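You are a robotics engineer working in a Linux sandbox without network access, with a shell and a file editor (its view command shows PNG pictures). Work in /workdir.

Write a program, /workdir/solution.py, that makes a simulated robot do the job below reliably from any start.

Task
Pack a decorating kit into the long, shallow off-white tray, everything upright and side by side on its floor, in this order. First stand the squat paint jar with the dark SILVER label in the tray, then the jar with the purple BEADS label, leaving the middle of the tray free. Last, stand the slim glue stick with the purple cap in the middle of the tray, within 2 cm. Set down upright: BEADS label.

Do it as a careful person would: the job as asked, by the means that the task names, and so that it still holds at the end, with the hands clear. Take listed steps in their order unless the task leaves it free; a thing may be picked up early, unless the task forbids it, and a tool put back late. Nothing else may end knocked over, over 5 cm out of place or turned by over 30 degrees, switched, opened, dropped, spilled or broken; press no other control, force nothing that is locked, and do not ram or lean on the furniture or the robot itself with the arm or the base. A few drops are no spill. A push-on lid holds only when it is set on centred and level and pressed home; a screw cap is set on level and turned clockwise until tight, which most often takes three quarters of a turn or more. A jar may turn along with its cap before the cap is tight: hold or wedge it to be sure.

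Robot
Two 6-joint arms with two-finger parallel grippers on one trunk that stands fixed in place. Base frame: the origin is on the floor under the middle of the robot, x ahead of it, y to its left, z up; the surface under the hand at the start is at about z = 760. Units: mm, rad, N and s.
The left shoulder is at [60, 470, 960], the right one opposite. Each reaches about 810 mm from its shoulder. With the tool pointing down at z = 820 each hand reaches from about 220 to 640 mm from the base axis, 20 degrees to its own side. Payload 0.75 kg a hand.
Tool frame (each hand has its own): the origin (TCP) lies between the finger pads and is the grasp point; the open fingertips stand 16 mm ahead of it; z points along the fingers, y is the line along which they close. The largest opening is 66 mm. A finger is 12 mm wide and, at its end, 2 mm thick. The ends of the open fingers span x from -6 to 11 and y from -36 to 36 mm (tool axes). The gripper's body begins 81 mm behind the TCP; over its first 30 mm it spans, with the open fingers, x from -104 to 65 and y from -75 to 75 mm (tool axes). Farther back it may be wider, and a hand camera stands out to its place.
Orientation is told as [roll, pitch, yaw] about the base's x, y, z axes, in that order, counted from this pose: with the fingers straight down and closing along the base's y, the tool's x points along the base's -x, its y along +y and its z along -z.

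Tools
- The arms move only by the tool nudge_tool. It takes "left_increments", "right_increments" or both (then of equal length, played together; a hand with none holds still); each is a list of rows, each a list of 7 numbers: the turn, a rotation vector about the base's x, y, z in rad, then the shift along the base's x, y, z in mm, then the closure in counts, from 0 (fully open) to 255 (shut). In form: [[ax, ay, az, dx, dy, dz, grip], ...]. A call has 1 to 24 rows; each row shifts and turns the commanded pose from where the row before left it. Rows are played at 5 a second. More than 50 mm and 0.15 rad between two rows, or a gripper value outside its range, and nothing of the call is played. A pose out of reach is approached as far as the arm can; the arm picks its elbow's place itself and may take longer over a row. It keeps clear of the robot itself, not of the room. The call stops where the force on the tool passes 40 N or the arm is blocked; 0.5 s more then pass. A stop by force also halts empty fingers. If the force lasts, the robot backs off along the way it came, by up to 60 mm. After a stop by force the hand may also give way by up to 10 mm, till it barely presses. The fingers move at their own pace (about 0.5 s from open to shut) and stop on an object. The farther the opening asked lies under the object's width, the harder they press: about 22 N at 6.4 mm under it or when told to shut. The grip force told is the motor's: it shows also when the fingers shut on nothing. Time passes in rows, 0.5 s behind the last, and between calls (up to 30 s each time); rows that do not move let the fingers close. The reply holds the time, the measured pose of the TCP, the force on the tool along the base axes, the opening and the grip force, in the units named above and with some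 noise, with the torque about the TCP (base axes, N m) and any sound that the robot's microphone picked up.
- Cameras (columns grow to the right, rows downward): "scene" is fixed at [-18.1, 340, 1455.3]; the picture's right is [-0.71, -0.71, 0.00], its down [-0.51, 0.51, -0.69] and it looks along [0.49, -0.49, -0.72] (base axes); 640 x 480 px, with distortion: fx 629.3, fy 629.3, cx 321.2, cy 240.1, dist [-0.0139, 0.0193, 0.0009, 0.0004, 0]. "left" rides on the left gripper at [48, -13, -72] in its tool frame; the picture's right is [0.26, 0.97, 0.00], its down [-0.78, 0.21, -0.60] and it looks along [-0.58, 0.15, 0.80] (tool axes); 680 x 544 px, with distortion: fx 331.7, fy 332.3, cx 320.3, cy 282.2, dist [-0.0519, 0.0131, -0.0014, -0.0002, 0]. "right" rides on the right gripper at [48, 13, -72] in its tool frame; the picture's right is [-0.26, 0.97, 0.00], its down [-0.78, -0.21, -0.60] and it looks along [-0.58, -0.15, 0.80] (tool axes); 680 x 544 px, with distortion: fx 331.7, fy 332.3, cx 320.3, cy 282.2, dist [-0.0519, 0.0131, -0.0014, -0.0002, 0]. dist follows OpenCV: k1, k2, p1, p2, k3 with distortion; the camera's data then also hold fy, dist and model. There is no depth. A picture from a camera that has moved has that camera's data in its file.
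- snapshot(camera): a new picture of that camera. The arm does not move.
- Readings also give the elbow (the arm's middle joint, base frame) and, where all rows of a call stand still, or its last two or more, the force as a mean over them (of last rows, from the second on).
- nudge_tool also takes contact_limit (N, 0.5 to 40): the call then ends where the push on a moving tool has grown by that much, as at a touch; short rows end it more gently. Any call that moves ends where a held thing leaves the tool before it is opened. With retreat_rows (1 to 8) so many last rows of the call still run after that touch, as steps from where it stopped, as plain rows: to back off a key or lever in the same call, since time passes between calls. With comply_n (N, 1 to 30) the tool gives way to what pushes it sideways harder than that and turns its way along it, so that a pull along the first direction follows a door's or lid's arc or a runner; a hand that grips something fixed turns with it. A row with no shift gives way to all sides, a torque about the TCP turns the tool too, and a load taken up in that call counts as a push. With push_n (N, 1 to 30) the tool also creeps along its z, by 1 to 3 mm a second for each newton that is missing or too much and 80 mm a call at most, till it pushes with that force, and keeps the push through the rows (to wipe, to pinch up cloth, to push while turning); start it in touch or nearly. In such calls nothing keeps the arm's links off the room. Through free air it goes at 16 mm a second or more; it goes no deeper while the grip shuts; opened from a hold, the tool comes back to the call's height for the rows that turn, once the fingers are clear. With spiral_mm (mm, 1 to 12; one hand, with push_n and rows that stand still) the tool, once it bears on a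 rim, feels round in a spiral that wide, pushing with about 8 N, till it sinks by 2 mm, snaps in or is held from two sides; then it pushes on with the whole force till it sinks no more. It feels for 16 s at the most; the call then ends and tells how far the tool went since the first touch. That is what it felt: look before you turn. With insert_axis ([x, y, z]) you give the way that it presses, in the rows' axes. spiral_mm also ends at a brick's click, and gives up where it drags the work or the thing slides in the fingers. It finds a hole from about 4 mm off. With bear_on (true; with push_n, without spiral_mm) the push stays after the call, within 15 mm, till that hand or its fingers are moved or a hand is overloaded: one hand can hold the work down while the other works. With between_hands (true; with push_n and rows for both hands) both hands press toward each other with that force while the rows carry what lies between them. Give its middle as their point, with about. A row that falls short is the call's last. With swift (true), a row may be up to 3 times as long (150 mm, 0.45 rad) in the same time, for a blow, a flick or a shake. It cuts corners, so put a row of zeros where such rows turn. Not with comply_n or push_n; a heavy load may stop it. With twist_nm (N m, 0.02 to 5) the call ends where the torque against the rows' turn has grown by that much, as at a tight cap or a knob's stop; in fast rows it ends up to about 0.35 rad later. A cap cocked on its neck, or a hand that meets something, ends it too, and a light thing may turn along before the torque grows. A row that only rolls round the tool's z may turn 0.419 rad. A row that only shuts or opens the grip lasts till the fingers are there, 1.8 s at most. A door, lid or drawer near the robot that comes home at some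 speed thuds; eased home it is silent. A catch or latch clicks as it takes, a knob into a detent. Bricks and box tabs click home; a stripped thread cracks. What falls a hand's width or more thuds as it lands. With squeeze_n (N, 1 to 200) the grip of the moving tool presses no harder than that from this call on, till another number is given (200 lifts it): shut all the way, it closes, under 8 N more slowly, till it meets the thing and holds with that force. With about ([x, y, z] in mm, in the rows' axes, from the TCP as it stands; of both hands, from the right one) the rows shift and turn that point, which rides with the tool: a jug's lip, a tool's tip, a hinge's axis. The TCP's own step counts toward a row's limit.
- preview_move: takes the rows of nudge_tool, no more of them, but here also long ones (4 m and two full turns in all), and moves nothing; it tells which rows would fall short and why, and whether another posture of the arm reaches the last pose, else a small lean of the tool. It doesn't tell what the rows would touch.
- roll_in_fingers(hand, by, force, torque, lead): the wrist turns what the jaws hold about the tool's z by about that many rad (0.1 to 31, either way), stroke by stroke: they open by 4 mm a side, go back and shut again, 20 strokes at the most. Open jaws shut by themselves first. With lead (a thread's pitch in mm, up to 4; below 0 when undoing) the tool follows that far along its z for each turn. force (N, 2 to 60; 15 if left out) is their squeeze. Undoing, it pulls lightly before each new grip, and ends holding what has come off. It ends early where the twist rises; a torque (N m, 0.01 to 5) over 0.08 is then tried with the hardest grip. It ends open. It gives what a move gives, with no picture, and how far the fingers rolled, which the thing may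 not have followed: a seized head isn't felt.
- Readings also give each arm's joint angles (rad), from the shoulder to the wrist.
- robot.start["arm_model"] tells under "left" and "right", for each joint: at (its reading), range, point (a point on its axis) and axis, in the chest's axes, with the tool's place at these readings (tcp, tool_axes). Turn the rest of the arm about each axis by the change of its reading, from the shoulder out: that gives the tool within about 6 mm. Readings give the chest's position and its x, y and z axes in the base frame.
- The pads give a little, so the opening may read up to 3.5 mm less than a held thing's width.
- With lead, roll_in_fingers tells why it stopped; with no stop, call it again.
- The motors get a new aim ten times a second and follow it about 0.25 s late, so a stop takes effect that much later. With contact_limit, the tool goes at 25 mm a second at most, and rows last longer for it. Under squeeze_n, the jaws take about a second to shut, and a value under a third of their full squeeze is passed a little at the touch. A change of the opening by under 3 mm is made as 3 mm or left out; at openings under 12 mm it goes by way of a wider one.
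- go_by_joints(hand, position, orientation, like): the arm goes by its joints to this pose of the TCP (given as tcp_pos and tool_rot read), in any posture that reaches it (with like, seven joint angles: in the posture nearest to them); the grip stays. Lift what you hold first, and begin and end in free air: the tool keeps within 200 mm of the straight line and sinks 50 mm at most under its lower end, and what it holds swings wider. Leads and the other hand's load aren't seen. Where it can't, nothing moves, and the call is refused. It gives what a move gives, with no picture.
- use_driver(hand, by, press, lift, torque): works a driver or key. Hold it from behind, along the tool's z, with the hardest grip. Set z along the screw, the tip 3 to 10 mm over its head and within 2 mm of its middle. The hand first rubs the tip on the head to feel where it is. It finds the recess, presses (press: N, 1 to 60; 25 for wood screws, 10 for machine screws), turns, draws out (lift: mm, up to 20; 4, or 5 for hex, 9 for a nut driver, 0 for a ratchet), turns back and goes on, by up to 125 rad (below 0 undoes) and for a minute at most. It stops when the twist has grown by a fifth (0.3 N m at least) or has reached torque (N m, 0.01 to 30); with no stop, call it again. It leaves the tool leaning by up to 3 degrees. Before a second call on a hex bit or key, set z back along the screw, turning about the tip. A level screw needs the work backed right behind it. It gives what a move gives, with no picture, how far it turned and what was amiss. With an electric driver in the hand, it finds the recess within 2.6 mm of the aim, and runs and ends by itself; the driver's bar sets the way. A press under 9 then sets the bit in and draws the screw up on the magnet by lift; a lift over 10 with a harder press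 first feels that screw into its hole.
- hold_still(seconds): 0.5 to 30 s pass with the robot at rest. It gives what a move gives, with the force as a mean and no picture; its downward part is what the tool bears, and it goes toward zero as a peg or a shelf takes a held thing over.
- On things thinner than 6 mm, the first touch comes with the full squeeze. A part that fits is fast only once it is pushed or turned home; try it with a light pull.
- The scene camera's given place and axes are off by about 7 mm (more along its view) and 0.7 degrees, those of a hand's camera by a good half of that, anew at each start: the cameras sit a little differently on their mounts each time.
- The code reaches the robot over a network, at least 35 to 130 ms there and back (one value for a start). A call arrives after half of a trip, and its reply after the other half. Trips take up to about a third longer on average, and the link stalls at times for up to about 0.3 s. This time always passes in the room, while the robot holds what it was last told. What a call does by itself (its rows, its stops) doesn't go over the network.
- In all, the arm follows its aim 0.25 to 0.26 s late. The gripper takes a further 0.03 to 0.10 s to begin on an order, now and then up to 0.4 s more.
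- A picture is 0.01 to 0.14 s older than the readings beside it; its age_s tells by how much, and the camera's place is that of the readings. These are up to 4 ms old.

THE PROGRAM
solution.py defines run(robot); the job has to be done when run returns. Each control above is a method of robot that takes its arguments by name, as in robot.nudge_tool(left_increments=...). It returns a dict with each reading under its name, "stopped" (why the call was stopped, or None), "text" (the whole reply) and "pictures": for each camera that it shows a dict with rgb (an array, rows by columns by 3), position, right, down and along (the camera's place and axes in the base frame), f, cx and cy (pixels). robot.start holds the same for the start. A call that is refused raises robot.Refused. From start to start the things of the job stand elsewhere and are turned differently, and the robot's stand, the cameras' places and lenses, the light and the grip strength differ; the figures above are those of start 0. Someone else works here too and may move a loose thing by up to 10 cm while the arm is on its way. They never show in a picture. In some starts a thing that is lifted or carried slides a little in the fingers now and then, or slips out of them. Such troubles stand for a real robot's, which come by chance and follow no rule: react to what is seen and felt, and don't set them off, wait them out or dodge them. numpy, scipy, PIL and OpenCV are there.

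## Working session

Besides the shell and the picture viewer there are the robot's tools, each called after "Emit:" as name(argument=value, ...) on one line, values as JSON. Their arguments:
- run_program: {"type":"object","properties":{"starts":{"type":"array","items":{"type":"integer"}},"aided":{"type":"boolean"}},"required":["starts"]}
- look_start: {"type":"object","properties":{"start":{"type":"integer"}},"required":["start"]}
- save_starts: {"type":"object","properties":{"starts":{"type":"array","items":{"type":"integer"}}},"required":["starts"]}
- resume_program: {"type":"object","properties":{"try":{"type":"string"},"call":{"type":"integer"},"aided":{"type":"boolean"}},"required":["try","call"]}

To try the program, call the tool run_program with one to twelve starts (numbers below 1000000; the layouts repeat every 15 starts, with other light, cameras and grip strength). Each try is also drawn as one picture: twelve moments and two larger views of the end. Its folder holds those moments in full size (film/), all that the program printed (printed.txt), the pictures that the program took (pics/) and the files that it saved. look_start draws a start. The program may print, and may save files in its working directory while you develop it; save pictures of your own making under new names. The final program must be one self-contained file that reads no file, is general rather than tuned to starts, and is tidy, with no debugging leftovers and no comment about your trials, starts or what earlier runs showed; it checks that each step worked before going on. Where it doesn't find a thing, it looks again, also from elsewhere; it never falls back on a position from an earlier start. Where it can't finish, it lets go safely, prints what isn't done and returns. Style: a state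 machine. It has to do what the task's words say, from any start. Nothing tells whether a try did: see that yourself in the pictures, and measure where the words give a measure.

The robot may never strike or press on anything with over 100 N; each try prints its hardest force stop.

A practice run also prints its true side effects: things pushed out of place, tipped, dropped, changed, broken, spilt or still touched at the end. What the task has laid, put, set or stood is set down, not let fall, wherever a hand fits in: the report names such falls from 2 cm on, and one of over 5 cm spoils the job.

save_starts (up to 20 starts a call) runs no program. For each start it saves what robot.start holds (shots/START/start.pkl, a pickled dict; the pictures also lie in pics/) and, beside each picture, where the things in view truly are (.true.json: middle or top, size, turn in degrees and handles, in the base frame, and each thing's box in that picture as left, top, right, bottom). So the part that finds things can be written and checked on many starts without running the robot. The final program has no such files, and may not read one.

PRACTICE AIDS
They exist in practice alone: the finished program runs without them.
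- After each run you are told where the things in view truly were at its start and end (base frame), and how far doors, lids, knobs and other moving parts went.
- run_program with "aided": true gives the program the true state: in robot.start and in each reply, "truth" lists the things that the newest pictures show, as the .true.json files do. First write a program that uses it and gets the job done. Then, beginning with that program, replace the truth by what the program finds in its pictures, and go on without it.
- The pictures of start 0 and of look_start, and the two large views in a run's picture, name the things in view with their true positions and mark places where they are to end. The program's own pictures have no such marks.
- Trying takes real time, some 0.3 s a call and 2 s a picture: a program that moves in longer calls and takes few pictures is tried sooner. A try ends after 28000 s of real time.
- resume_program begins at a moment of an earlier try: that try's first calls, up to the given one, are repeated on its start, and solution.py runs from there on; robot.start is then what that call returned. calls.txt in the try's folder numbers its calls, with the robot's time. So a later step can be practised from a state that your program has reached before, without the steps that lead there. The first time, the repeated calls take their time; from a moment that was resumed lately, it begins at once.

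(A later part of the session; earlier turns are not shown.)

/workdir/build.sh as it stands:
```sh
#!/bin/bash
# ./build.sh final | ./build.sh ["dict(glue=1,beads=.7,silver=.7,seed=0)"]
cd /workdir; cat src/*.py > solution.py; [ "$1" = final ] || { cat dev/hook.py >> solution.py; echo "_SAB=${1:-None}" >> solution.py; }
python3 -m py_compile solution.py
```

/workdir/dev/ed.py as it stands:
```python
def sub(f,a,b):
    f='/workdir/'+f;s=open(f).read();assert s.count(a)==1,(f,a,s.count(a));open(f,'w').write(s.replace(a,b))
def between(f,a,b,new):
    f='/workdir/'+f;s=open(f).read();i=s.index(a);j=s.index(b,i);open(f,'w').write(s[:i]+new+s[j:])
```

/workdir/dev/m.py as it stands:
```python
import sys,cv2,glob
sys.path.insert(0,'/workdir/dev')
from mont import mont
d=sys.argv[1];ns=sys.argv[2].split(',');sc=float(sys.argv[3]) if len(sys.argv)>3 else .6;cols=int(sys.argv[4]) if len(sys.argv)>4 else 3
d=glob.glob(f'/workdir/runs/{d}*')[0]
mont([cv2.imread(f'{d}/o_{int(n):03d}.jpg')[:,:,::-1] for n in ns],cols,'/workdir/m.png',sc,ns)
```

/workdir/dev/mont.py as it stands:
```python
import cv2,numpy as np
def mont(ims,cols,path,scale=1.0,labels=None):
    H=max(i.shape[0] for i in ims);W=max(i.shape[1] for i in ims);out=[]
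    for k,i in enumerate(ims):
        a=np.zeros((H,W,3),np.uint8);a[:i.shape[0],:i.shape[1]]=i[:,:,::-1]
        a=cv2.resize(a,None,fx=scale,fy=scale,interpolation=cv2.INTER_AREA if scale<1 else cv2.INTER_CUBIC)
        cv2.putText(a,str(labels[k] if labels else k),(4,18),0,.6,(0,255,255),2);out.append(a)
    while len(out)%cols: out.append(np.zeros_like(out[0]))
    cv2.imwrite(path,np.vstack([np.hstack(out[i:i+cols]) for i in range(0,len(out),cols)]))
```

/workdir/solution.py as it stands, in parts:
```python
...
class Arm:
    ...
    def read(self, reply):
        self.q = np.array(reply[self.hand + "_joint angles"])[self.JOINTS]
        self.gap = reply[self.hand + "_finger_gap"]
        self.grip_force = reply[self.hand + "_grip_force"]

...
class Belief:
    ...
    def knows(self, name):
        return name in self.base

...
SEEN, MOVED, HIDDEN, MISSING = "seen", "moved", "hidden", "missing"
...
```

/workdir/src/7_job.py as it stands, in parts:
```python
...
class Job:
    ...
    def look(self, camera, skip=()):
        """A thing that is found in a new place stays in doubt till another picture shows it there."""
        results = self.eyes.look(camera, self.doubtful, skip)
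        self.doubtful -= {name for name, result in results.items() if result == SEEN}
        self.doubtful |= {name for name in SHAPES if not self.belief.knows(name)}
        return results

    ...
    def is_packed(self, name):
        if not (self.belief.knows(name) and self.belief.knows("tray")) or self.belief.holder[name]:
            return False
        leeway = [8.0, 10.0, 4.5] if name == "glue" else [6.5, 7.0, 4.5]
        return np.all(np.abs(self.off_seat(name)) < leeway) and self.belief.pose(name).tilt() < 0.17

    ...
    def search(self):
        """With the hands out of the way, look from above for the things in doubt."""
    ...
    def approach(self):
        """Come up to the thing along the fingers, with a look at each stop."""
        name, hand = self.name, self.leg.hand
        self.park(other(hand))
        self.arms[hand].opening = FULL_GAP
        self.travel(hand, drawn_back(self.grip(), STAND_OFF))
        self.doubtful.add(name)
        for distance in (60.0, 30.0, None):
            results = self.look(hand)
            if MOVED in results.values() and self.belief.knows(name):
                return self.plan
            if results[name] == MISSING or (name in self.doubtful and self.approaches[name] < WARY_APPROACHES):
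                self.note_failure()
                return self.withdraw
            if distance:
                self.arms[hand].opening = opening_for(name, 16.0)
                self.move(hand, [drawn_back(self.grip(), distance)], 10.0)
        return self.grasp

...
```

```bash
cd /workdir; awk '/#66 /,/#140 /' runs/021_start58/dbg.txt | grep -v ' move ' | cut -c1-170; grep -B4 -A6 '#53 look' runs/021_start65/dbg.txt | cut -c1-170; python3 dev/m.py 021_start58 70,72,79,95,98,104 0.6 3
```

```text
   #66 look r b:seen(0.84/61/2) t:seen(0.69/34/0)  inhand[ 0.3 -0.7 29.4] gap65.9 intray[-142.9   56.7    0. ] tilt0.0  
GRASP beads 
   #68 look r b:seen(0.88/73/4) t:hidd(0.67/10/0)  inhand[-0.9  0.3 -0.2] gap65.9 intray[-142.7   56.6    0. ] tilt0.0  
LIFT beads 
   #70 look r b:seen(0.98/53/0) t:hidd(0.79/12/0)  inhand[-0.7 -0.  -0.3] gap50.3 intray[-142.6   56.6    0.2] tilt0.3  
   #72 look S s:seen(0.97/23/0) t:seen(0.78/36/1)  inhand[-0.8 -0.  -0.3] gap50.3 intray[-144.2   57.7   28.3] tilt0.6  
   #73 look r b:seen(0.98/38/0)  inhand[-0.8 -0.1 -0.2] gap50.3 intray[-144.1   57.7   28.2] tilt0.7  
CARRY beads 
   #74 STOPPED stopped in row 5 (right hand): the held thing left the tool; the commanded pose is now the measured one gaps 65.9 0.0
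RECOVER beads 
WITHDRAW beads 
   #79 look r s:seen(0.96/25/1) b:move(0.96/47/0) t:hidd(0.39/66/1)  inhand[ 59.8   9.  115. ] gap65.5 intray[-114.5   39.3   -0.8] tilt0.4  5s
SEARCH beads ['beads', 'tray']
   #81 look S s:seen(0.99/23/0) b:seen(0.96/23/0) g:seen(0.79/19/0) t:hidd(0.65/30/0)  inhand[-199.4  321.1  191.1] gap65.5 intray[-114.4   39.1    0.1] tilt0.4  
SCOUT beads ['tray']
   #84 look l s:seen(0.90/21/1) g:seen(0.98/21/0) t:seen(0.48/24/0)  inhand[-119.4 -122.6  232.8] gap65.9 intray[-114.3   39.1    0.1] tilt0.4  
SCOUT beads []
PLAN beads 
APPROACH beads right c0.4 lean20 yaw44/43 spotNone
   #87 look r s:seen(0.89/22/0) b:seen(0.96/46/1) g:seen(0.84/35/2) t:hidd(0.63/37/0)  inhand[  2.6  -2.9 101.8] gap65.5 intray[-114.    38.7   -0.3] tilt0.9  
   #89 look r s:seen(0.95/26/0) b:seen(0.87/52/4) t:seen(0.87/34/0)  inhand[ 0.5  0.3 59. ] gap65.5 intray[-113.2   38.1   -0.2] tilt1.9  
   #91 look r s:seen(0.92/27/0) b:seen(0.86/63/4) t:hidd(0.83/27/1)  inhand[ 3.1 -0.6 30.8] gap65.5 intray[-113.5   37.9   -0.1] tilt1.8  
GRASP beads 
   #93 look r b:seen(0.85/58/2) t:hidd(0.87/17/0)  inhand[ 3.5 -0.8  0.7] gap65.5 intray[-114.    38.2    0.1] tilt1.5  
LIFT beads 
   #95 look r b:seen(0.96/43/1)  inhand[3.5 0.2 0.2] gap49.9 intray[-114.2   39.7    0.7] tilt1.0  
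   #97 look S s:seen(0.98/23/0) t:hidd(0.71/31/0)  inhand[3.5 0.2 0.2] gap51.5 intray[-114.9   39.9   33.8] tilt1.1  
   #98 look r s:hidd(0.32/11/0) b:miss(0.00/0/0)  inhand[3.5 0.2 0.2] gap51.5 intray[-114.9   39.9   33.8] tilt1.1  
CARRY beads 
   #99 STOPPED stopped in row 1 (right hand): the held thing left the tool; the commanded pose is now the measured one gaps 65.9 0.0
RECOVER beads 
WITHDRAW beads 
   #104 look r s:seen(0.97/23/0) b:move(0.96/45/0) g:seen(0.80/47/0) t:hidd(0.38/40/0)  inhand[ 25.1   6.5 139.7] gap65.9 intray[-110.6   42.1    0.2] tilt2.7  5s
SEARCH beads ['beads', 'tray']
   #106 look S s:seen(0.98/23/0) b:seen(0.97/23/0) g:seen(0.85/20/0) t:hidd(0.60/29/0)  inhand[-194.8  322.2  187.7] gap65.9 intray[-111.1   42.6    0.2] tilt2.2  
SCOUT beads ['tray']
   #109 look l s:seen(0.95/23/0) g:seen(0.67/17/3) t:hidd(0.59/30/0)  inhand[-116.9 -121.   227.7] gap65.9 intray[-111.1   42.5    0.2] tilt2.2  
SCOUT beads ['tray']
   #112 look r s:seen(0.95/23/0) b:seen(0.92/31/1) g:seen(0.71/34/1) t:hidd(0.57/27/0)  inhand[ -9.9  -1.6 173.7] gap65.9 intray[-111.    42.9   -0.1] tilt2.0  
SCOUT beads ['tray']
   #115 look l s:seen(0.95/22/0) b:seen(0.94/19/0) g:seen(0.89/49/1) t:hidd(0.57/18/0)  inhand[-47.8 -91.2 194.2] gap65.9 intray[-111.4   42.9   -0.1] tilt1.7  
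SCOUT beads ['tray']
   #118 look r s:seen(0.92/22/0) b:seen(0.93/29/0) t:hidd(0.61/27/0)  inhand[-38.1  79.  183.3] gap65.9 intray[-112.    43.7   -0. ] tilt1.0  
SCOUT beads ['tray']
   #121 look l s:seen(0.95/25/0) b:seen(0.98/17/0) g:seen(0.72/33/0) t:seen(0.58/37/0)  inhand[-196.1  -98.8  256.5] gap65.9 intray[-112.    43.8   -0.1] tilt1.0  
SCOUT beads []
PLAN beads 
APPROACH beads right c0.4 lean20 yaw44/43 spotNone
   #124 look r s:seen(0.94/23/0) b:seen(0.93/46/0) g:seen(0.85/36/0) t:hidd(0.66/39/0)  inhand[  3.8   2.  100.2] gap65.9 intray[-111.8   43.6   -0. ] tilt1.2  
   #126 look r s:seen(0.95/26/0) b:seen(0.88/54/0) t:seen(0.74/39/1)  inhand[ 3.7  1.2 60.5] gap65.9 intray[-111.7   43.3   -0.1] tilt1.4  
   #128 look r s:seen(0.96/29/0) b:seen(0.83/60/0) t:hidd(0.78/25/0)  inhand[ 0.8  1.2 30.5] gap65.9 intray[-111.7   43.1   -0.1] tilt1.5  
GRASP beads 
   #130 look r b:seen(0.87/59/1)  inhand[-0.7  0.4 -0.3] gap65.9 intray[-111.9   43.3   -0. ] tilt1.3  
LIFT beads 
   #132 look r b:seen(0.90/35/1)  inhand[-0.7  0.1 -0.4] gap51.1 intray[-112.8   43.7    0.1] tilt0.5  
   #133 STOPPED stopped in row 5 (right hand): the held thing left the tool; the commanded pose is now the measured one gaps 65.9 0.0
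RECOVER beads 
WITHDRAW beads 
   #138 look r s:seen(0.94/23/0) b:move(0.95/43/0) g:seen(0.80/50/1) t:hidd(0.37/42/0)  inhand[ 13.5  -0.6 130.6] gap65.9 intray[-114.6   43.5    0.1] tilt1.5  6s
SEARCH beads ['beads', 'tray']
   #140 look S s:seen(0.99/23/0) b:seen(0.97/23/0) g:seen(0.82/20/0) t:hidd(0.73/33/0)  inhand[-199.1  319.6  185.8] gap65.9 intray[-114.9   43.8   -0. ] tilt1.1  
CARRY beads 
   #50 move r [443.5   1.  878.3] err(r,t,z) [ 0.1  0.1 -2.1] lead [  3 -10 -13  -4   1   4]
   #51 look r s:hidd(0.92/15/1) b:seen(0.99/26/0) g:seen(0.97/41/3) t:seen(0.90/48/4)  inhand[0.9 0.1 0.2] gap50.5 intray[47.8 64.8 34. ] tilt0.1  
   #52 move r [447.8  64.5 878.3] err(r,t,z) [-0.5 -0.7 -2.7] lead [  1 -10 -13   6  -2  -4]
   #53 look r s:move(0.98/18/0) b:seen(0.92/45/0) t:seen(0.95/76/2)  inhand[0.9 0.1 0.2] gap50.5 intray[49.2  0.6 34.3] tilt0.2  
CARRY beads 
   #54 move r [447.6  64.2 878.3] err(r,t,z) [-0.1  0.7 -5.1] lead [  3 -54   4   2  -8  -1]
   #55 look r s:seen(0.95/18/0) b:seen(0.96/45/0) t:seen(0.96/77/1)  inhand[0.9 0.1 0.2] gap50.5 intray[51.6 -0.1 31.2] tilt0.3  
HOVER beads 
   #56 move r [449.2  66.6 867.3] err(r,t,z) [-1.   0.6 -7.6] lead [  3 -57   4  -4 -11   3]
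   #57 look r s:seen(0.90/14/1) b:seen(0.87/43/0) t:seen(0.96/80/0)  inhand[0.9 0.1 0.2] gap50.5 intray[49.9 -3.3 17.1] tilt1.0  
```

```bash
cd /workdir && python3 - <<'E'
import sys;sys.path.insert(0,'dev')
from ed import *
sub('src/7_job.py','''            results = self.look(hand)
            if MOVED in results.values() and self.belief.knows(name):
''','''            results = self.look(hand)
            if self.is_packed(name):
                return self.withdraw
            if MOVED in results.values() and self.belief.knows(name):
''')
E
./build.sh final; wc solution.py; python3 -m pyflakes solution.py 2>&1 | head; python3 - <<'E'
import ast,re,collections
src=open('/workdir/solution.py').read();t=ast.parse(src)
words=collections.Counter(re.findall(r'[A-Za-z_][A-Za-z_0-9]*',src))
names=set()
for n in ast.walk(t):
    if isinstance(n,(ast.FunctionDef,ast.ClassDef)): names.add(n.name)
    if isinstance(n,ast.alias): names.add((n.asname or n.name))
    if isinstance(n,ast.Name) and isinstance(n.ctx,ast.Store): names.add(n.id)
    if isinstance(n,ast.Attribute) and isinstance(n.ctx,ast.Store): names.add(n.attr)
    if isinstance(n,ast.arg): names.add(n.arg)
print('once only:',[n for n in names if words[n]<2])
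# unused locals / args per function
for f in ast.walk(t):
    if isinstance(f,ast.FunctionDef):
        st={n.id for n in ast.walk(f) if isinstance(n,ast.Name) and isinstance(n.ctx,ast.Store)}|{a.arg for a in f.args.args}
        ld={n.id for n in ast.walk(f) if isinstance(n,ast.Name) and isinstance(n.ctx,ast.Load)}
        if st-ld-{'_','self'}: print(f.name,st-ld-{'_','self'})
L=src.split('\n');print('long:',[(i+1,len(l)) for i,l in enumerate(L) if len(l)>124])
print([l.strip() for l in L if re.search(r'open\(|pickle|truth|imwrite|start \d|trial run|debug',l)])
E
grep -n "print(" solution.py
```

```text
 1659  9582 84332 solution.py
python3.13: No module named pyflakes
once only: ['grip_force', '__getitem__', '__matmul__', 'ROLL', '__len__']
long: [(390, 126), (782, 126), (808, 128), (844, 128), (932, 128), (1100, 125), (1164, 125), (1436, 132)]
[]
1277:                print(f"A move ended early: {stop}")
1633:            print(f"Lost hold of {TITLES[self.name]}; looking for it.")
1654:            print(f"Not found: {', '.join(unseen)}.")
1655:        print(f"Not done: {', '.join(undone)} not standing in place in the tray." if undone else "The kit is packed.")
```

```bash
cd /workdir && cat build.sh && grep -n "grip_force" src/*.py && awk 'length > 124 {print FILENAME": "FNR": "length}' src/*.py && wc -l src/*.py solution.py
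```

```text
#!/bin/bash
# ./build.sh final | ./build.sh ["dict(glue=1,beads=.7,silver=.7,seed=0)"]
cd /workdir; cat src/*.py > solution.py; [ "$1" = final ] || { cat dev/hook.py >> solution.py; echo "_SAB=${1:-None}" >> solution.py; }
python3 -m py_compile solution.py
src/3_arm.py:32:        self.grip_force = reply[self.hand + "_grip_force"]
src/2_vision.py: 153: 126
src/5_eyes.py: 44: 126
src/5_eyes.py: 70: 128
src/5_eyes.py: 106: 128
src/5_eyes.py: 194: 128
src/6_plan.py: 88: 125
src/6_plan.py: 152: 125
src/7_job.py: 201: 132
   237 src/1_geometry.py
   191 src/2_vision.py
   153 src/3_arm.py
   157 src/4_belief.py
   274 src/5_eyes.py
   223 src/6_plan.py
   424 src/7_job.py
  1659 solution.py
  3318 total
```

```bash
cd /workdir && sed -n 1,520p solution.py
```

```text
"""Pack the SILVER jar, the BEADS jar and the glue stick into the tray.

The outlines of the things and of the fingers are fitted in the pictures. A Kalman filter keeps
where the things are and how far the arms and cameras lie from their readings. A state machine
picks up and sets down one thing after the other, and looks again before and after each step.
Units are mm and rad.
"""
import copy
from collections import Counter
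from contextlib import suppress
from dataclasses import dataclass, replace
from functools import lru_cache, partial
from itertools import combinations, islice, product

import cv2
import numpy as np
from scipy.spatial.transform import Rotation

HANDS = ("left", "right")
JARS = ("silver", "beads")
ORDER = (*JARS, "glue")
TITLES = {"silver": "the SILVER jar", "beads": "the BEADS jar", "glue": "the glue stick", "tray": "the tray"}

TABLE_Z = 760.0
FLOOR_Z = TABLE_Z + 4.0
TRAY_HALF = np.array([85.0, 35.0])
UP = np.array([0.0, 0.0, 1.0])
TOOL_DOWN = np.diag([-1.0, 1.0, -1.0])
PINCH = np.array([2.0, 0.0, 7.0])  # where the fingers hold a thing, in the tool frame
FULL_GAP = 66.0


# ---------------------------------------------------------------- geometry

def skew(v):
    return np.array([[0.0, -v[2], v[1]], [v[2], 0.0, -v[0]], [-v[1], v[0], 0.0]])


def turn(vector):
    """The rotation matrix of a rotation vector."""
    return cv2.Rodrigues(np.asarray(vector, float))[0]


def turn_vector(matrix):
    return Rotation.from_matrix(matrix).as_rotvec()


def heading(yaw):
    return np.array([np.cos(yaw), np.sin(yaw), 0.0])


def bearing(vector):
    return np.arctan2(vector[1], vector[0])


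def unit(vector):
    return vector / np.linalg.norm(vector)


def flat_length(vector):
    return np.hypot(vector[..., 0], vector[..., 1])


def tool_axes(yaw, lean):
    """Fingers that close level and lean from straight down toward the heading yaw."""
    return turn(yaw * UP) @ turn([0.0, -lean, 0.0]) @ TOOL_DOWN


@dataclass
class Pose:
    R: np.ndarray
    p: np.ndarray

    def __matmul__(self, other):
        return Pose(self.R @ other.R, self.R @ other.p + self.p)

    def inverse(self):
        return Pose(self.R.T, -self.R.T @ self.p)

    def apply(self, points):
        return points @ self.R.T + self.p

    def shifted(self, shift):
        return Pose(self.R, self.p + shift)

    def tilt(self):
        return np.arccos(np.clip(self.R[2, 2], -1.0, 1.0))

    def toward(self, other, share):
        return Pose(turn(share * turn_vector(other.R @ self.R.T)) @ self.R, self.p + share * (other.p - self.p))

    def steps_to(self, other, shift, angle):
        """Poses on the straight way to another, no farther apart than shift and angle."""
        count = max(np.linalg.norm(other.p - self.p) / shift, np.linalg.norm(turn_vector(other.R @ self.R.T)) / angle)
        count = max(1, int(np.ceil(count)))
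        return [self.toward(other, (k + 1) / count) for k in range(count)]


def upright(foot):
    return Pose(np.eye(3), np.array(foot, float))


def is_lying(pose):
    return pose.tilt() > 0.8


def ring(radius, z, count=72):
    angles = np.arange(count) * 2 * np.pi / count
    return np.column_stack([radius * np.cos(angles), radius * np.sin(angles), np.full(count, z)])


def rounded_rectangle(half_length, half_width, radius, z):
    points = []
    for quarter, (sx, sy) in enumerate([(1, 1), (-1, 1), (-1, -1), (1, -1)]):
        for angle in np.linspace(0, np.pi / 2, 7) + quarter * np.pi / 2:
            points.append([sx * (half_length - radius) + radius * np.cos(angle),
                           sy * (half_width - radius) + radius * np.sin(angle), z])
    return np.array(points)


def box(xs, ys, zs):
    return np.array(list(product(xs, ys, zs)), float)


# ---------------------------------------------------------------- shapes

@dataclass
class Feature:
    """A convex part whose outline shows in one colour channel; edges among its blind points do not."""
    channel: str
    points: np.ndarray
    blind: np.ndarray


@dataclass
class Shape:
    """A thing, with its origin in the middle of its foot."""
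    feature: Feature  # what it is followed by
    landmark: Feature  # what it is found by
    body: np.ndarray
    radius: float
    height: float
    label_top: float = 0.0
    grip_z: float = 0.0
    grip_width: float = 0.0
    seat: float = 0.0  # how far from the middle of the tray it is to stand
    seat_z: float = FLOOR_Z  # the height of its foot there
    marks: tuple = ()  # further features that show from close by


def cap_feature(channel, radius, low, high, chamfer, low_edge_shows):
    points = np.vstack([ring(radius, low), ring(radius, high - chamfer), ring(radius - chamfer, high)])
    return Feature(channel, points, (points[:, 2] == low) & (not low_edge_shows))


def jar_shape(radius, lid_radius, height, seat, seat_z):
    lid = cap_feature("dark", lid_radius, height - 13.0, height, 0.8, False)
    body = np.vstack([ring(radius - 3, 0.0, 24), ring(radius, 4.0, 24), ring(radius, height - 22, 24),
                      ring(lid_radius, height, 24)])
    return Shape(lid, lid, body, radius, height, height - 22.0, height - 6.5, 2 * lid_radius, seat, seat_z)


def stick_shape():
    cap = cap_feature("purple", 12.1, 59.3, 96.6, 2.0, True)
    stripe = np.vstack([ring(12.2, 16.3), ring(12.2, 19.9)])
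    body = np.vstack([ring(12.4, 0.0, 16), ring(12.4, 96.6, 16)])
    return Shape(cap, cap, body, 12.4, 96.6, 55.0, 85.0, 24.2, marks=(Feature("purple", stripe, stripe[:, 2] > 18.0),))


def tray_shape():
    """Where the outer wall shows, the edge lies at its rim or at its foot, as the light falls."""
    rim = rounded_rectangle(85.3, 35.4, 9.2, 10.8)
    body = np.vstack([rim, rounded_rectangle(80.5, 31.1, 7.2, 1.9)])
    return Shape(Feature("warm", body, body[:, 2] < 5.0), Feature("warm", rim, rim[:, 2] < 5.0), body, 92.0, 12.0)


# The SILVER jar is as wide as the tray, so its foot comes to rest where the floor curves up into the walls.
SHAPES = {"silver": jar_shape(32.0, 29.7, 63.2, 48.0, FLOOR_Z + 3.0), "beads": jar_shape(28.0, 25.8, 81.0, 50.5, FLOOR_Z),
          "glue": stick_shape(), "tray": tray_shape()}

FINGER_END = np.vstack([box([-1.36, 8.59], [0.08, 1.89], [16.0]), box([-14.85, 14.0], [3.75], [-22.0]),
                        box([-13.0, 16.24], [18.23], [-22.0])])
FINGER_ROOT = np.vstack([FINGER_END[4:], box([-28.0, 22.0], [2.0, 45.0], [-52.0])])
GRIPPER_BODY = box([-104.0, 65.0], [-75.0, 75.0], [-81.0, -111.0])


def laid(name, middle, yaw):
    """A thing on its side on the table, with its top toward a heading."""
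    shape = SHAPES[name]
    foot = np.array([middle[0], middle[1], TABLE_Z + shape.radius]) - shape.height / 2 * heading(yaw)
    return Pose(turn(yaw * UP) @ turn([0.0, np.pi / 2, 0.0]), foot)


def as_obstacle(name, pose):
    """An upright cylinder round a thing, as (middle, radius, top)."""
    body = pose.apply(SHAPES[name].body)
    middle = (body.min(axis=0) + body.max(axis=0)) / 2
    return middle, flat_length(body - middle).max(), body[:, 2].max()


def clearance(points, obstacles):
    """The least distance of points from upright cylinders."""
    least = np.inf
    for middle, radius, top in obstacles:
        aside, above = flat_length(points - middle) - radius, points[:, 2] - top
        distance = np.where((aside > 0) & (above > 0), np.hypot(aside, above), np.maximum(aside, above))
        least = min(least, distance.min())
    return least


def displacement(name, before, after):
    """How far a thing's body lies from where it lay, whichever way round it is turned."""
    a, b = (pose.apply(SHAPES[name].body) for pose in (before, after))
    return max(np.abs(a.min(axis=0) - b.min(axis=0)).max(), np.abs(a.max(axis=0) - b.max(axis=0)).max())


def on_finger(points, side, gap):
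    """Points given from a finger's inner face, in the tool frame."""
    return (points + [0.0, gap / 2, 0.0]) * [1.0, side, 1.0]


def finger_feature(side, gap):
    return Feature("dark", on_finger(FINGER_END, side, gap), FINGER_END[:, 2] < 0)


@lru_cache
def hand_skin(gap):
    """Points all over the fingers, the hand's camera and the front of the gripper, in the tool frame."""
    finger = np.vstack([np.linspace(FINGER_END[:4], FINGER_END[[4, 5, 6, 7]], 6).reshape(-1, 3),
                        box(np.linspace(-20, 20, 4), [4.0, 18.0, 32.0], [-36.0]),
                        box(np.linspace(-25, 22, 4), [4.0, 18.0, 32.0, 45.0], [-52.0, -66.0])])
    camera = box([34.0, 50.0, 66.0], np.linspace(-30, 30, 5), [-64.0])
    gripper = box(np.linspace(-104, 65, 12), np.linspace(-75, 75, 11), [-81.0])
    flanks = box([-104.0, 65.0], np.linspace(-75, 75, 11), [-96.0, -111.0])
    return np.vstack([on_finger(finger, -1, gap), on_finger(finger, 1, gap), camera, gripper, flanks])


# ---------------------------------------------------------------- pictures

@dataclass
class Outline:
    """Samples of a feature's outline: points on the feature, their pixels and outward normals."""
    points: np.ndarray
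    pixels: np.ndarray
    normals: np.ndarray

    def __getitem__(self, keep):
        return Outline(self.points[keep], self.pixels[keep], self.normals[keep])

    def __len__(self):
        return len(self.points)


class View:
    """A picture with its lens, and channels in which a clear outline is a step of about 1."""

    def __init__(self, camera, picture):
        self.camera = camera
        axes = np.column_stack([picture["right"], picture["down"], picture["along"]])
        self.given = Pose(Rotation.from_matrix(axes).as_matrix(), np.array(picture["position"], float))
        self.focal = np.array([picture["f"], picture.get("fy", picture["f"])])
        self.centre = np.array([picture["cx"], picture["cy"]])
        self.distortion = np.array(picture.get("dist", np.zeros(5)), float)
        rgb = np.asarray(picture["rgb"], np.float32)
        sharp = cv2.GaussianBlur(rgb, (0, 0), 0.7)
        logs = np.log(cv2.GaussianBlur(rgb, (0, 0), 1.0) + 8.0)
        white = np.percentile(sharp.mean(axis=2), 75)
        self.light = (sharp.mean(axis=2) / white).astype(np.float32)
        purple = np.minimum((sharp[..., 0] + sharp[..., 2]) / 2, sharp[..., 2]) - sharp[..., 1]
        self.channels = {"dark": -2.0 * self.light,
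                         "warm": 13.0 * (logs[..., 0] - logs[..., 2]),
                         "purple": (8.0 * purple / white).astype(np.float32)}

    def project(self, points):
        """Pixels of points in the camera's frame."""
        depth = np.maximum(points[..., 2], 1.0)
        x, y = points[..., 0] / depth, points[..., 1] / depth
        r2 = np.minimum(x * x + y * y, 4.0)
        k1, k2, p1, p2, k3 = self.distortion
        radial = 1 + r2 * (k1 + r2 * (k2 + r2 * k3))
        bent = [x * radial + 2 * p1 * x * y + p2 * (r2 + 2 * x * x), y * radial + p1 * (r2 + 2 * y * y) + 2 * p2 * x * y]
        return np.stack(bent, axis=-1) * self.focal + self.centre

    def contains(self, pixels, margin=0.0):
        height, width = self.light.shape
        return np.all((pixels >= margin) & (pixels <= [width - 1 - margin, height - 1 - margin]), axis=-1)

    @staticmethod
    def sample(image, pixels):
        """The image's values at the pixels, NaN outside it."""
        flat = pixels.reshape(-1, 2).astype(np.float32)
        grid = np.vstack([flat, np.zeros((1024 - len(flat) % 1024, 2), np.float32)]).reshape(-1, 1024, 2)
        values = cv2.remap(image, grid, None, cv2.INTER_LINEAR, borderMode=cv2.BORDER_CONSTANT, borderValue=np.nan)
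        return values.ravel()[:len(flat)].reshape(pixels.shape[:-1])

    def outline(self, feature, pose, most=200):
        """The outline of a feature whose pose in the camera's frame is given."""
        seen = pose.apply(feature.points)
        if seen[:, 2].min() < 10.0:
            return Outline(np.zeros((0, 3)), np.zeros((0, 2)), np.zeros((0, 2)))
        plane = seen[:, :2] / seen[:, 2:]
        first = cv2.convexHull(plane.astype(np.float32), returnPoints=False).ravel()
        second = np.roll(first, -1)
        shows = ~(feature.blind[first] & feature.blind[second])
        first, second = first[shows], second[shows]
        lengths = np.linalg.norm(plane[second] - plane[first], axis=1) * self.focal[0]
        marks = np.concatenate([[0.0], np.cumsum(lengths)])
        count = int(np.clip(marks[-1] / 4, 24, most)) if len(first) else 0
        along = (np.arange(count) + 0.5) * marks[-1] / max(count, 1)
        edge = np.searchsorted(marks, along) - 1
        a, b, share = first[edge], second[edge], (along - marks[edge]) / lengths[edge]
        share = share * seen[a, 2] / (share * seen[a, 2] + (1 - share) * seen[b, 2])
        span = feature.points[b] - feature.points[a]
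        points = feature.points[a] + share[:, None] * span
        pixels = self.project(pose.apply(points))
        tangents = self.project(pose.apply(points + 1e-3 * span)) - pixels
        normals = tangents[:, ::-1] * [1.0, -1.0] / np.linalg.norm(tangents, axis=1)[:, None]
        return Outline(points, pixels, normals)

    def open_mask(self, solids):
        """1 where none of the convex solids (points in the camera's frame) covers the picture."""
        mask = np.ones(self.light.shape, np.float32)
        for points in solids:
            points = points[points[:, 2] > 8.0]
            if len(points) > 2:
                plane = (points[:, :2] / points[:, 2:]).astype(np.float32)
                hull = points[cv2.convexHull(plane, returnPoints=False).ravel()]
                rim = np.linspace(hull, np.roll(hull, -1, axis=0), 8, endpoint=False, axis=1).reshape(-1, 3)
                cv2.fillPoly(mask, [np.clip(self.project(rim), -5000, 5000).round().astype(np.int32)], 0.0)
        return cv2.erode(mask, np.ones((7, 7), np.uint8))

    def interior(self, points):
        """1 well inside a convex solid."""
        return cv2.erode(1.0 - self.open_mask([points]), np.ones((15, 15), np.uint8))

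    def pattern(self):
        """The picture's fine detail, whatever the light."""
        logs = np.log(self.light + 0.1)
        return cv2.GaussianBlur(logs, (0, 0), 1.2) - cv2.GaussianBlur(logs, (0, 0), 4.0)

    def warmth(self, pixels):
        """How much more red than blue the pixels are, against most of the picture."""
        return self.sample(self.channels["warm"], pixels) - np.median(self.channels["warm"])

    def label(self, pixels):
        """Which jar's label these pixels show, by its purple or dark blue; None where they show neither."""
        if len(pixels) < 60:
            return None
        purple = self.sample(self.channels["purple"], pixels) > 2.2 * np.maximum(self.sample(self.light, pixels), 0.2)
        blue = (self.warmth(pixels) < -3.25) & ~purple
        if purple.mean() > max(0.1, blue.mean()):
            return "beads"
        return "silver" if blue.mean() > 0.03 > purple.mean() else None

    def contrast(self, channel, inner, outer):
        """The step of a channel between pixels inside and outside an outline; 0 where it is of the wrong kind."""
        image = self.channels[channel]
        step = self.sample(image, inner) - self.sample(image, outer)
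        inside, outside = self.sample(self.light, inner), self.sample(self.light, outer)
        if channel == "dark":
            step = step / np.clip(outside, 0.6, 1.0)
            fits = (inside < 0.82 * outside) & (inside < 0.8)
        elif channel == "warm":
            fits = (inside > 0.28) & (outside > 0.25) & (step < 2.6)
        else:
            fits = inside > 0.12
        return np.nan_to_num(step) * fits

    def edges(self, channel, outline, reach):
        """How far along its normal each sample has its edge, and whether that edge is clear."""
        offsets = np.arange(-reach - 3.0, reach + 3.01, 0.5)
        normals = outline.normals
        rays = outline.pixels[:, None] + offsets[None, :, None] * normals[:, None]
        sideways = (normals[:, ::-1] * [1.0, -1.0])[:, None]
        profile = np.mean([self.sample(self.channels[channel], rays + s * sideways) for s in (-1.5, 0.0, 1.5)], axis=0)
        fall, offsets = np.nan_to_num(profile[:, :-4] - profile[:, 4:]), offsets[2:-2]
        best = np.argmax(fall * np.exp(-0.5 * (offsets / (reach + 1.0)) ** 2), axis=1)
        peak = np.clip(best, 2, len(offsets) - 3)
        before, at, after = (fall[np.arange(len(peak)), peak + k] for k in (-2, 0, 2))
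        found = offsets[peak] + np.clip(0.5 * (before - after) / np.minimum(before - 2 * at + after, -1e-6), -1, 1)
        pixels = outline.pixels + found[:, None] * normals
        return found, (best == peak) & (self.contrast(channel, pixels - 3 * normals, pixels + 3 * normals) > 0.3)

    def uncovered(self, outline, mask):
        return outline[self.contains(outline.pixels, 5.0) & (self.sample(mask, outline.pixels) > 0.5)]

    def measure(self, features, pose, mask, reach):
        """The uncovered samples of the outlines of features of one channel, with their edges."""
        parts = [self.uncovered(self.outline(feature, pose), mask) for feature in features]
        outline = Outline(*(np.vstack([getattr(part, field) for part in parts]) for field in ("points", "pixels", "normals")))
        return outline, *self.edges(features[0].channel, outline, reach)

    def scan(self, feature, camera, pose, reach, yaws, mask):
        """Slide and turn a feature over the table; yields distinct (score, pose) pairs, the best first."""
        centre = feature.points.mean(axis=0)
        tile = min(0.25 * np.linalg.norm(pose.apply(centre) - camera.p), 2 * reach)
        side = np.arange(-np.ceil(reach / tile - 0.5), np.ceil(reach / tile - 0.5) + 1) * tile
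        to_camera, hits = camera.inverse(), []
        for dx, dy in product(side, side):
            middle = pose.apply(centre) + [dx, dy, 0.0]
            seen = to_camera.apply(middle)
            if seen[2] < 20.0 or not self.contains(self.project(seen), -0.3 * self.focal[0]):
                continue
            pixel = np.linalg.norm(seen) / self.focal[0]
            step = max(2.0 * pixel, 0.024 * np.ptp(feature.points, axis=0).max(), tile / 40)
            grid = np.arange(-tile / 2, tile / 2, step) + step / 2
            shifts = box(grid, grid, [0.0])
            for yaw in yaws:
                axes = turn(yaw * UP) @ pose.R
                turned = Pose(axes, middle - axes @ centre)
                outline = self.outline(feature, to_camera @ turned, 40)
                if not len(outline):
                    continue
                pixels = self.project(to_camera.apply(turned.apply(outline.points))[None] + (shifts @ camera.R)[:, None])
                across = max(2.5, step / pixel) * outline.normals
                usable = self.sample(mask, pixels) > 0.5
                steps = np.clip(self.contrast(feature.channel, pixels - across, pixels + across), -0.5, 1.0)
                scores = (steps * usable).sum(axis=1) / (0.75 * usable.sum(axis=1) + 0.25 * len(outline))
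                for _ in range(3):
                    k = np.argmax(scores)
                    hits.append((scores[k], turned.shifted(shifts[k])))
                    scores[flat_length(shifts - shifts[k]) < 20.0] = -1.0
        given = []
        for score, hit in sorted(hits, key=lambda pair: -pair[0]):
            if score > 0.25 and all(flat_length(hit.apply(centre) - other.apply(centre)) > 20.0
                                    or hit.R[:, 2] @ other.R[:, 2] < 0 for other in given):
                given.append(hit)
                yield score, hit
# ---------------------------------------------------------------- arms

class MotionStopped(Exception):
    """A move ended early, on a force or because what the hand held has left it."""


class Arm:
    """One arm: its kinematics, and moves that lead each joint by what its friction holds back."""

    JOINTS = [0, 1, 3, 4, 5, 6]
    WAIST, SHOULDER, ELBOW, ROLL, WRIST = range(5)

    def __init__(self, robot, hand):
        self.robot, self.hand = robot, hand
        model, chest = robot.start["arm_model"][hand], np.array(robot.start["chest position"])
        self.points = np.array(model["point"])[self.JOINTS] + chest
        axes = np.array(model["axis"])[self.JOINTS]
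        self.axes = axes / np.linalg.norm(axes, axis=1)[:, None]
        self.reference = np.array(model["at"])[self.JOINTS]
        self.home = Pose(Rotation.from_matrix(np.array(model["tool_axes"]).T).as_matrix(), np.array(model["tcp"]) + chest)
        self.shoulder = self.points[self.SHOULDER]
        self.hand_length = np.linalg.norm(self.home.p - self.points[self.WRIST])
        self.read(robot.start)
        self.command = None  # not known at the start, nor after a stop of either arm
        self.opening = FULL_GAP
        self.lead_up = np.array([2.0, -2.0, 5.0, 3.0, 4.0, 4.0]) * 1e-3
        self.lead_down = np.array([-2.0, -38.0, -14.0, -3.0, -8.0, -4.0]) * 1e-3

    def read(self, reply):
        self.q = np.array(reply[self.hand + "_joint angles"])[self.JOINTS]
        self.gap = reply[self.hand + "_finger_gap"]
        self.grip_force = reply[self.hand + "_grip_force"]

    def chain(self, q):
        """The tool's pose at these joint angles, with a point on each joint's axis and that axis."""
        link, points, axes = Pose(np.eye(3), np.zeros(3)), [], []
        for point, axis, angle in zip(self.points, self.axes, q - self.reference):
            points.append(link.apply(point))
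            axes.append(link.R @ axis)
            rotation = turn(axis * angle)
            link = link @ Pose(rotation, point - rotation @ point)
        return link @ self.home, np.array(points), np.array(axes)

    def solve(self, goal, q):
        """The joint angles near q that bring the tool to a pose."""
        for _ in range(40):
            tool, points, axes = self.chain(q)
            error = np.concatenate([goal.p - tool.p, 200.0 * turn_vector(goal.R @ tool.R.T)])
            if np.abs(error).max() < 0.01:
                break
            jacobian = np.vstack([np.cross(axes, tool.p - points).T, 200.0 * axes.T])
            change = np.linalg.solve(jacobian.T @ jacobian + 4.0 * np.eye(6), jacobian.T @ error)
            q = q + change * min(1.0, 0.3 / np.abs(change).max())
        return q

    def posture(self, tool):
        """For a pose of the tool: the wrist's distance from the shoulder, and the wrist's three angles."""
        wrist = tool.p - self.hand_length * tool.R[:, 2] - self.shoulder
        stretch = np.linalg.norm(wrist)
        dip = np.arccos(min(stretch / 606.0, 1.0)) - np.arcsin(wrist[2] / stretch)
        forearm = turn(bearing(wrist) * UP) @ turn([0.0, dip, 0.0])
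        local = forearm.T @ tool.R
        bend = np.arccos(np.clip(local[0, 2], -1.0, 1.0))
        return stretch, np.arctan2(local[1, 2], -local[2, 2]), bend, np.arctan2(local[0, 1], -local[0, 0])

    def anchor(self):
        """Moves are steps from the commanded pose; make that a known one, where the arm stands."""
        if self.command is None:
            q = self.resting_command()
            pose = self.chain(q)[0]
            angles = Rotation.from_matrix(pose.R @ TOOL_DOWN.T).as_euler("xyz")
            self.command = pose
            with suppress(self.robot.Refused):
                self.read(self.robot.go_by_joints(hand=self.hand, position=pose.p.tolist(), orientation=angles.tolist(),
                                                  like=np.insert(q, 2, 0.0).tolist()))

    def lead(self):
        """How far each joint's command lies from its reading."""
        self.anchor()
        return self.solve(self.command, self.q) - self.q

    def play(self, commands, rests):
        """Send joint commands as rows, and then some rows that stand still."""
        self.anchor()
        poses = []
        for q in commands:
            poses += (poses[-1] if poses else self.command).steps_to(self.chain(q)[0], 45.0, 0.14)
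        poses += [poses[-1]] * rests
        grip = int(round(255 * (1 - self.opening / FULL_GAP)))
        for first in range(0, len(poses), 24):
            chunk = poses[first:first + 24]
            rows = [[*turn_vector(b.R @ a.R.T).tolist(), *(b.p - a.p).tolist(), grip]
```

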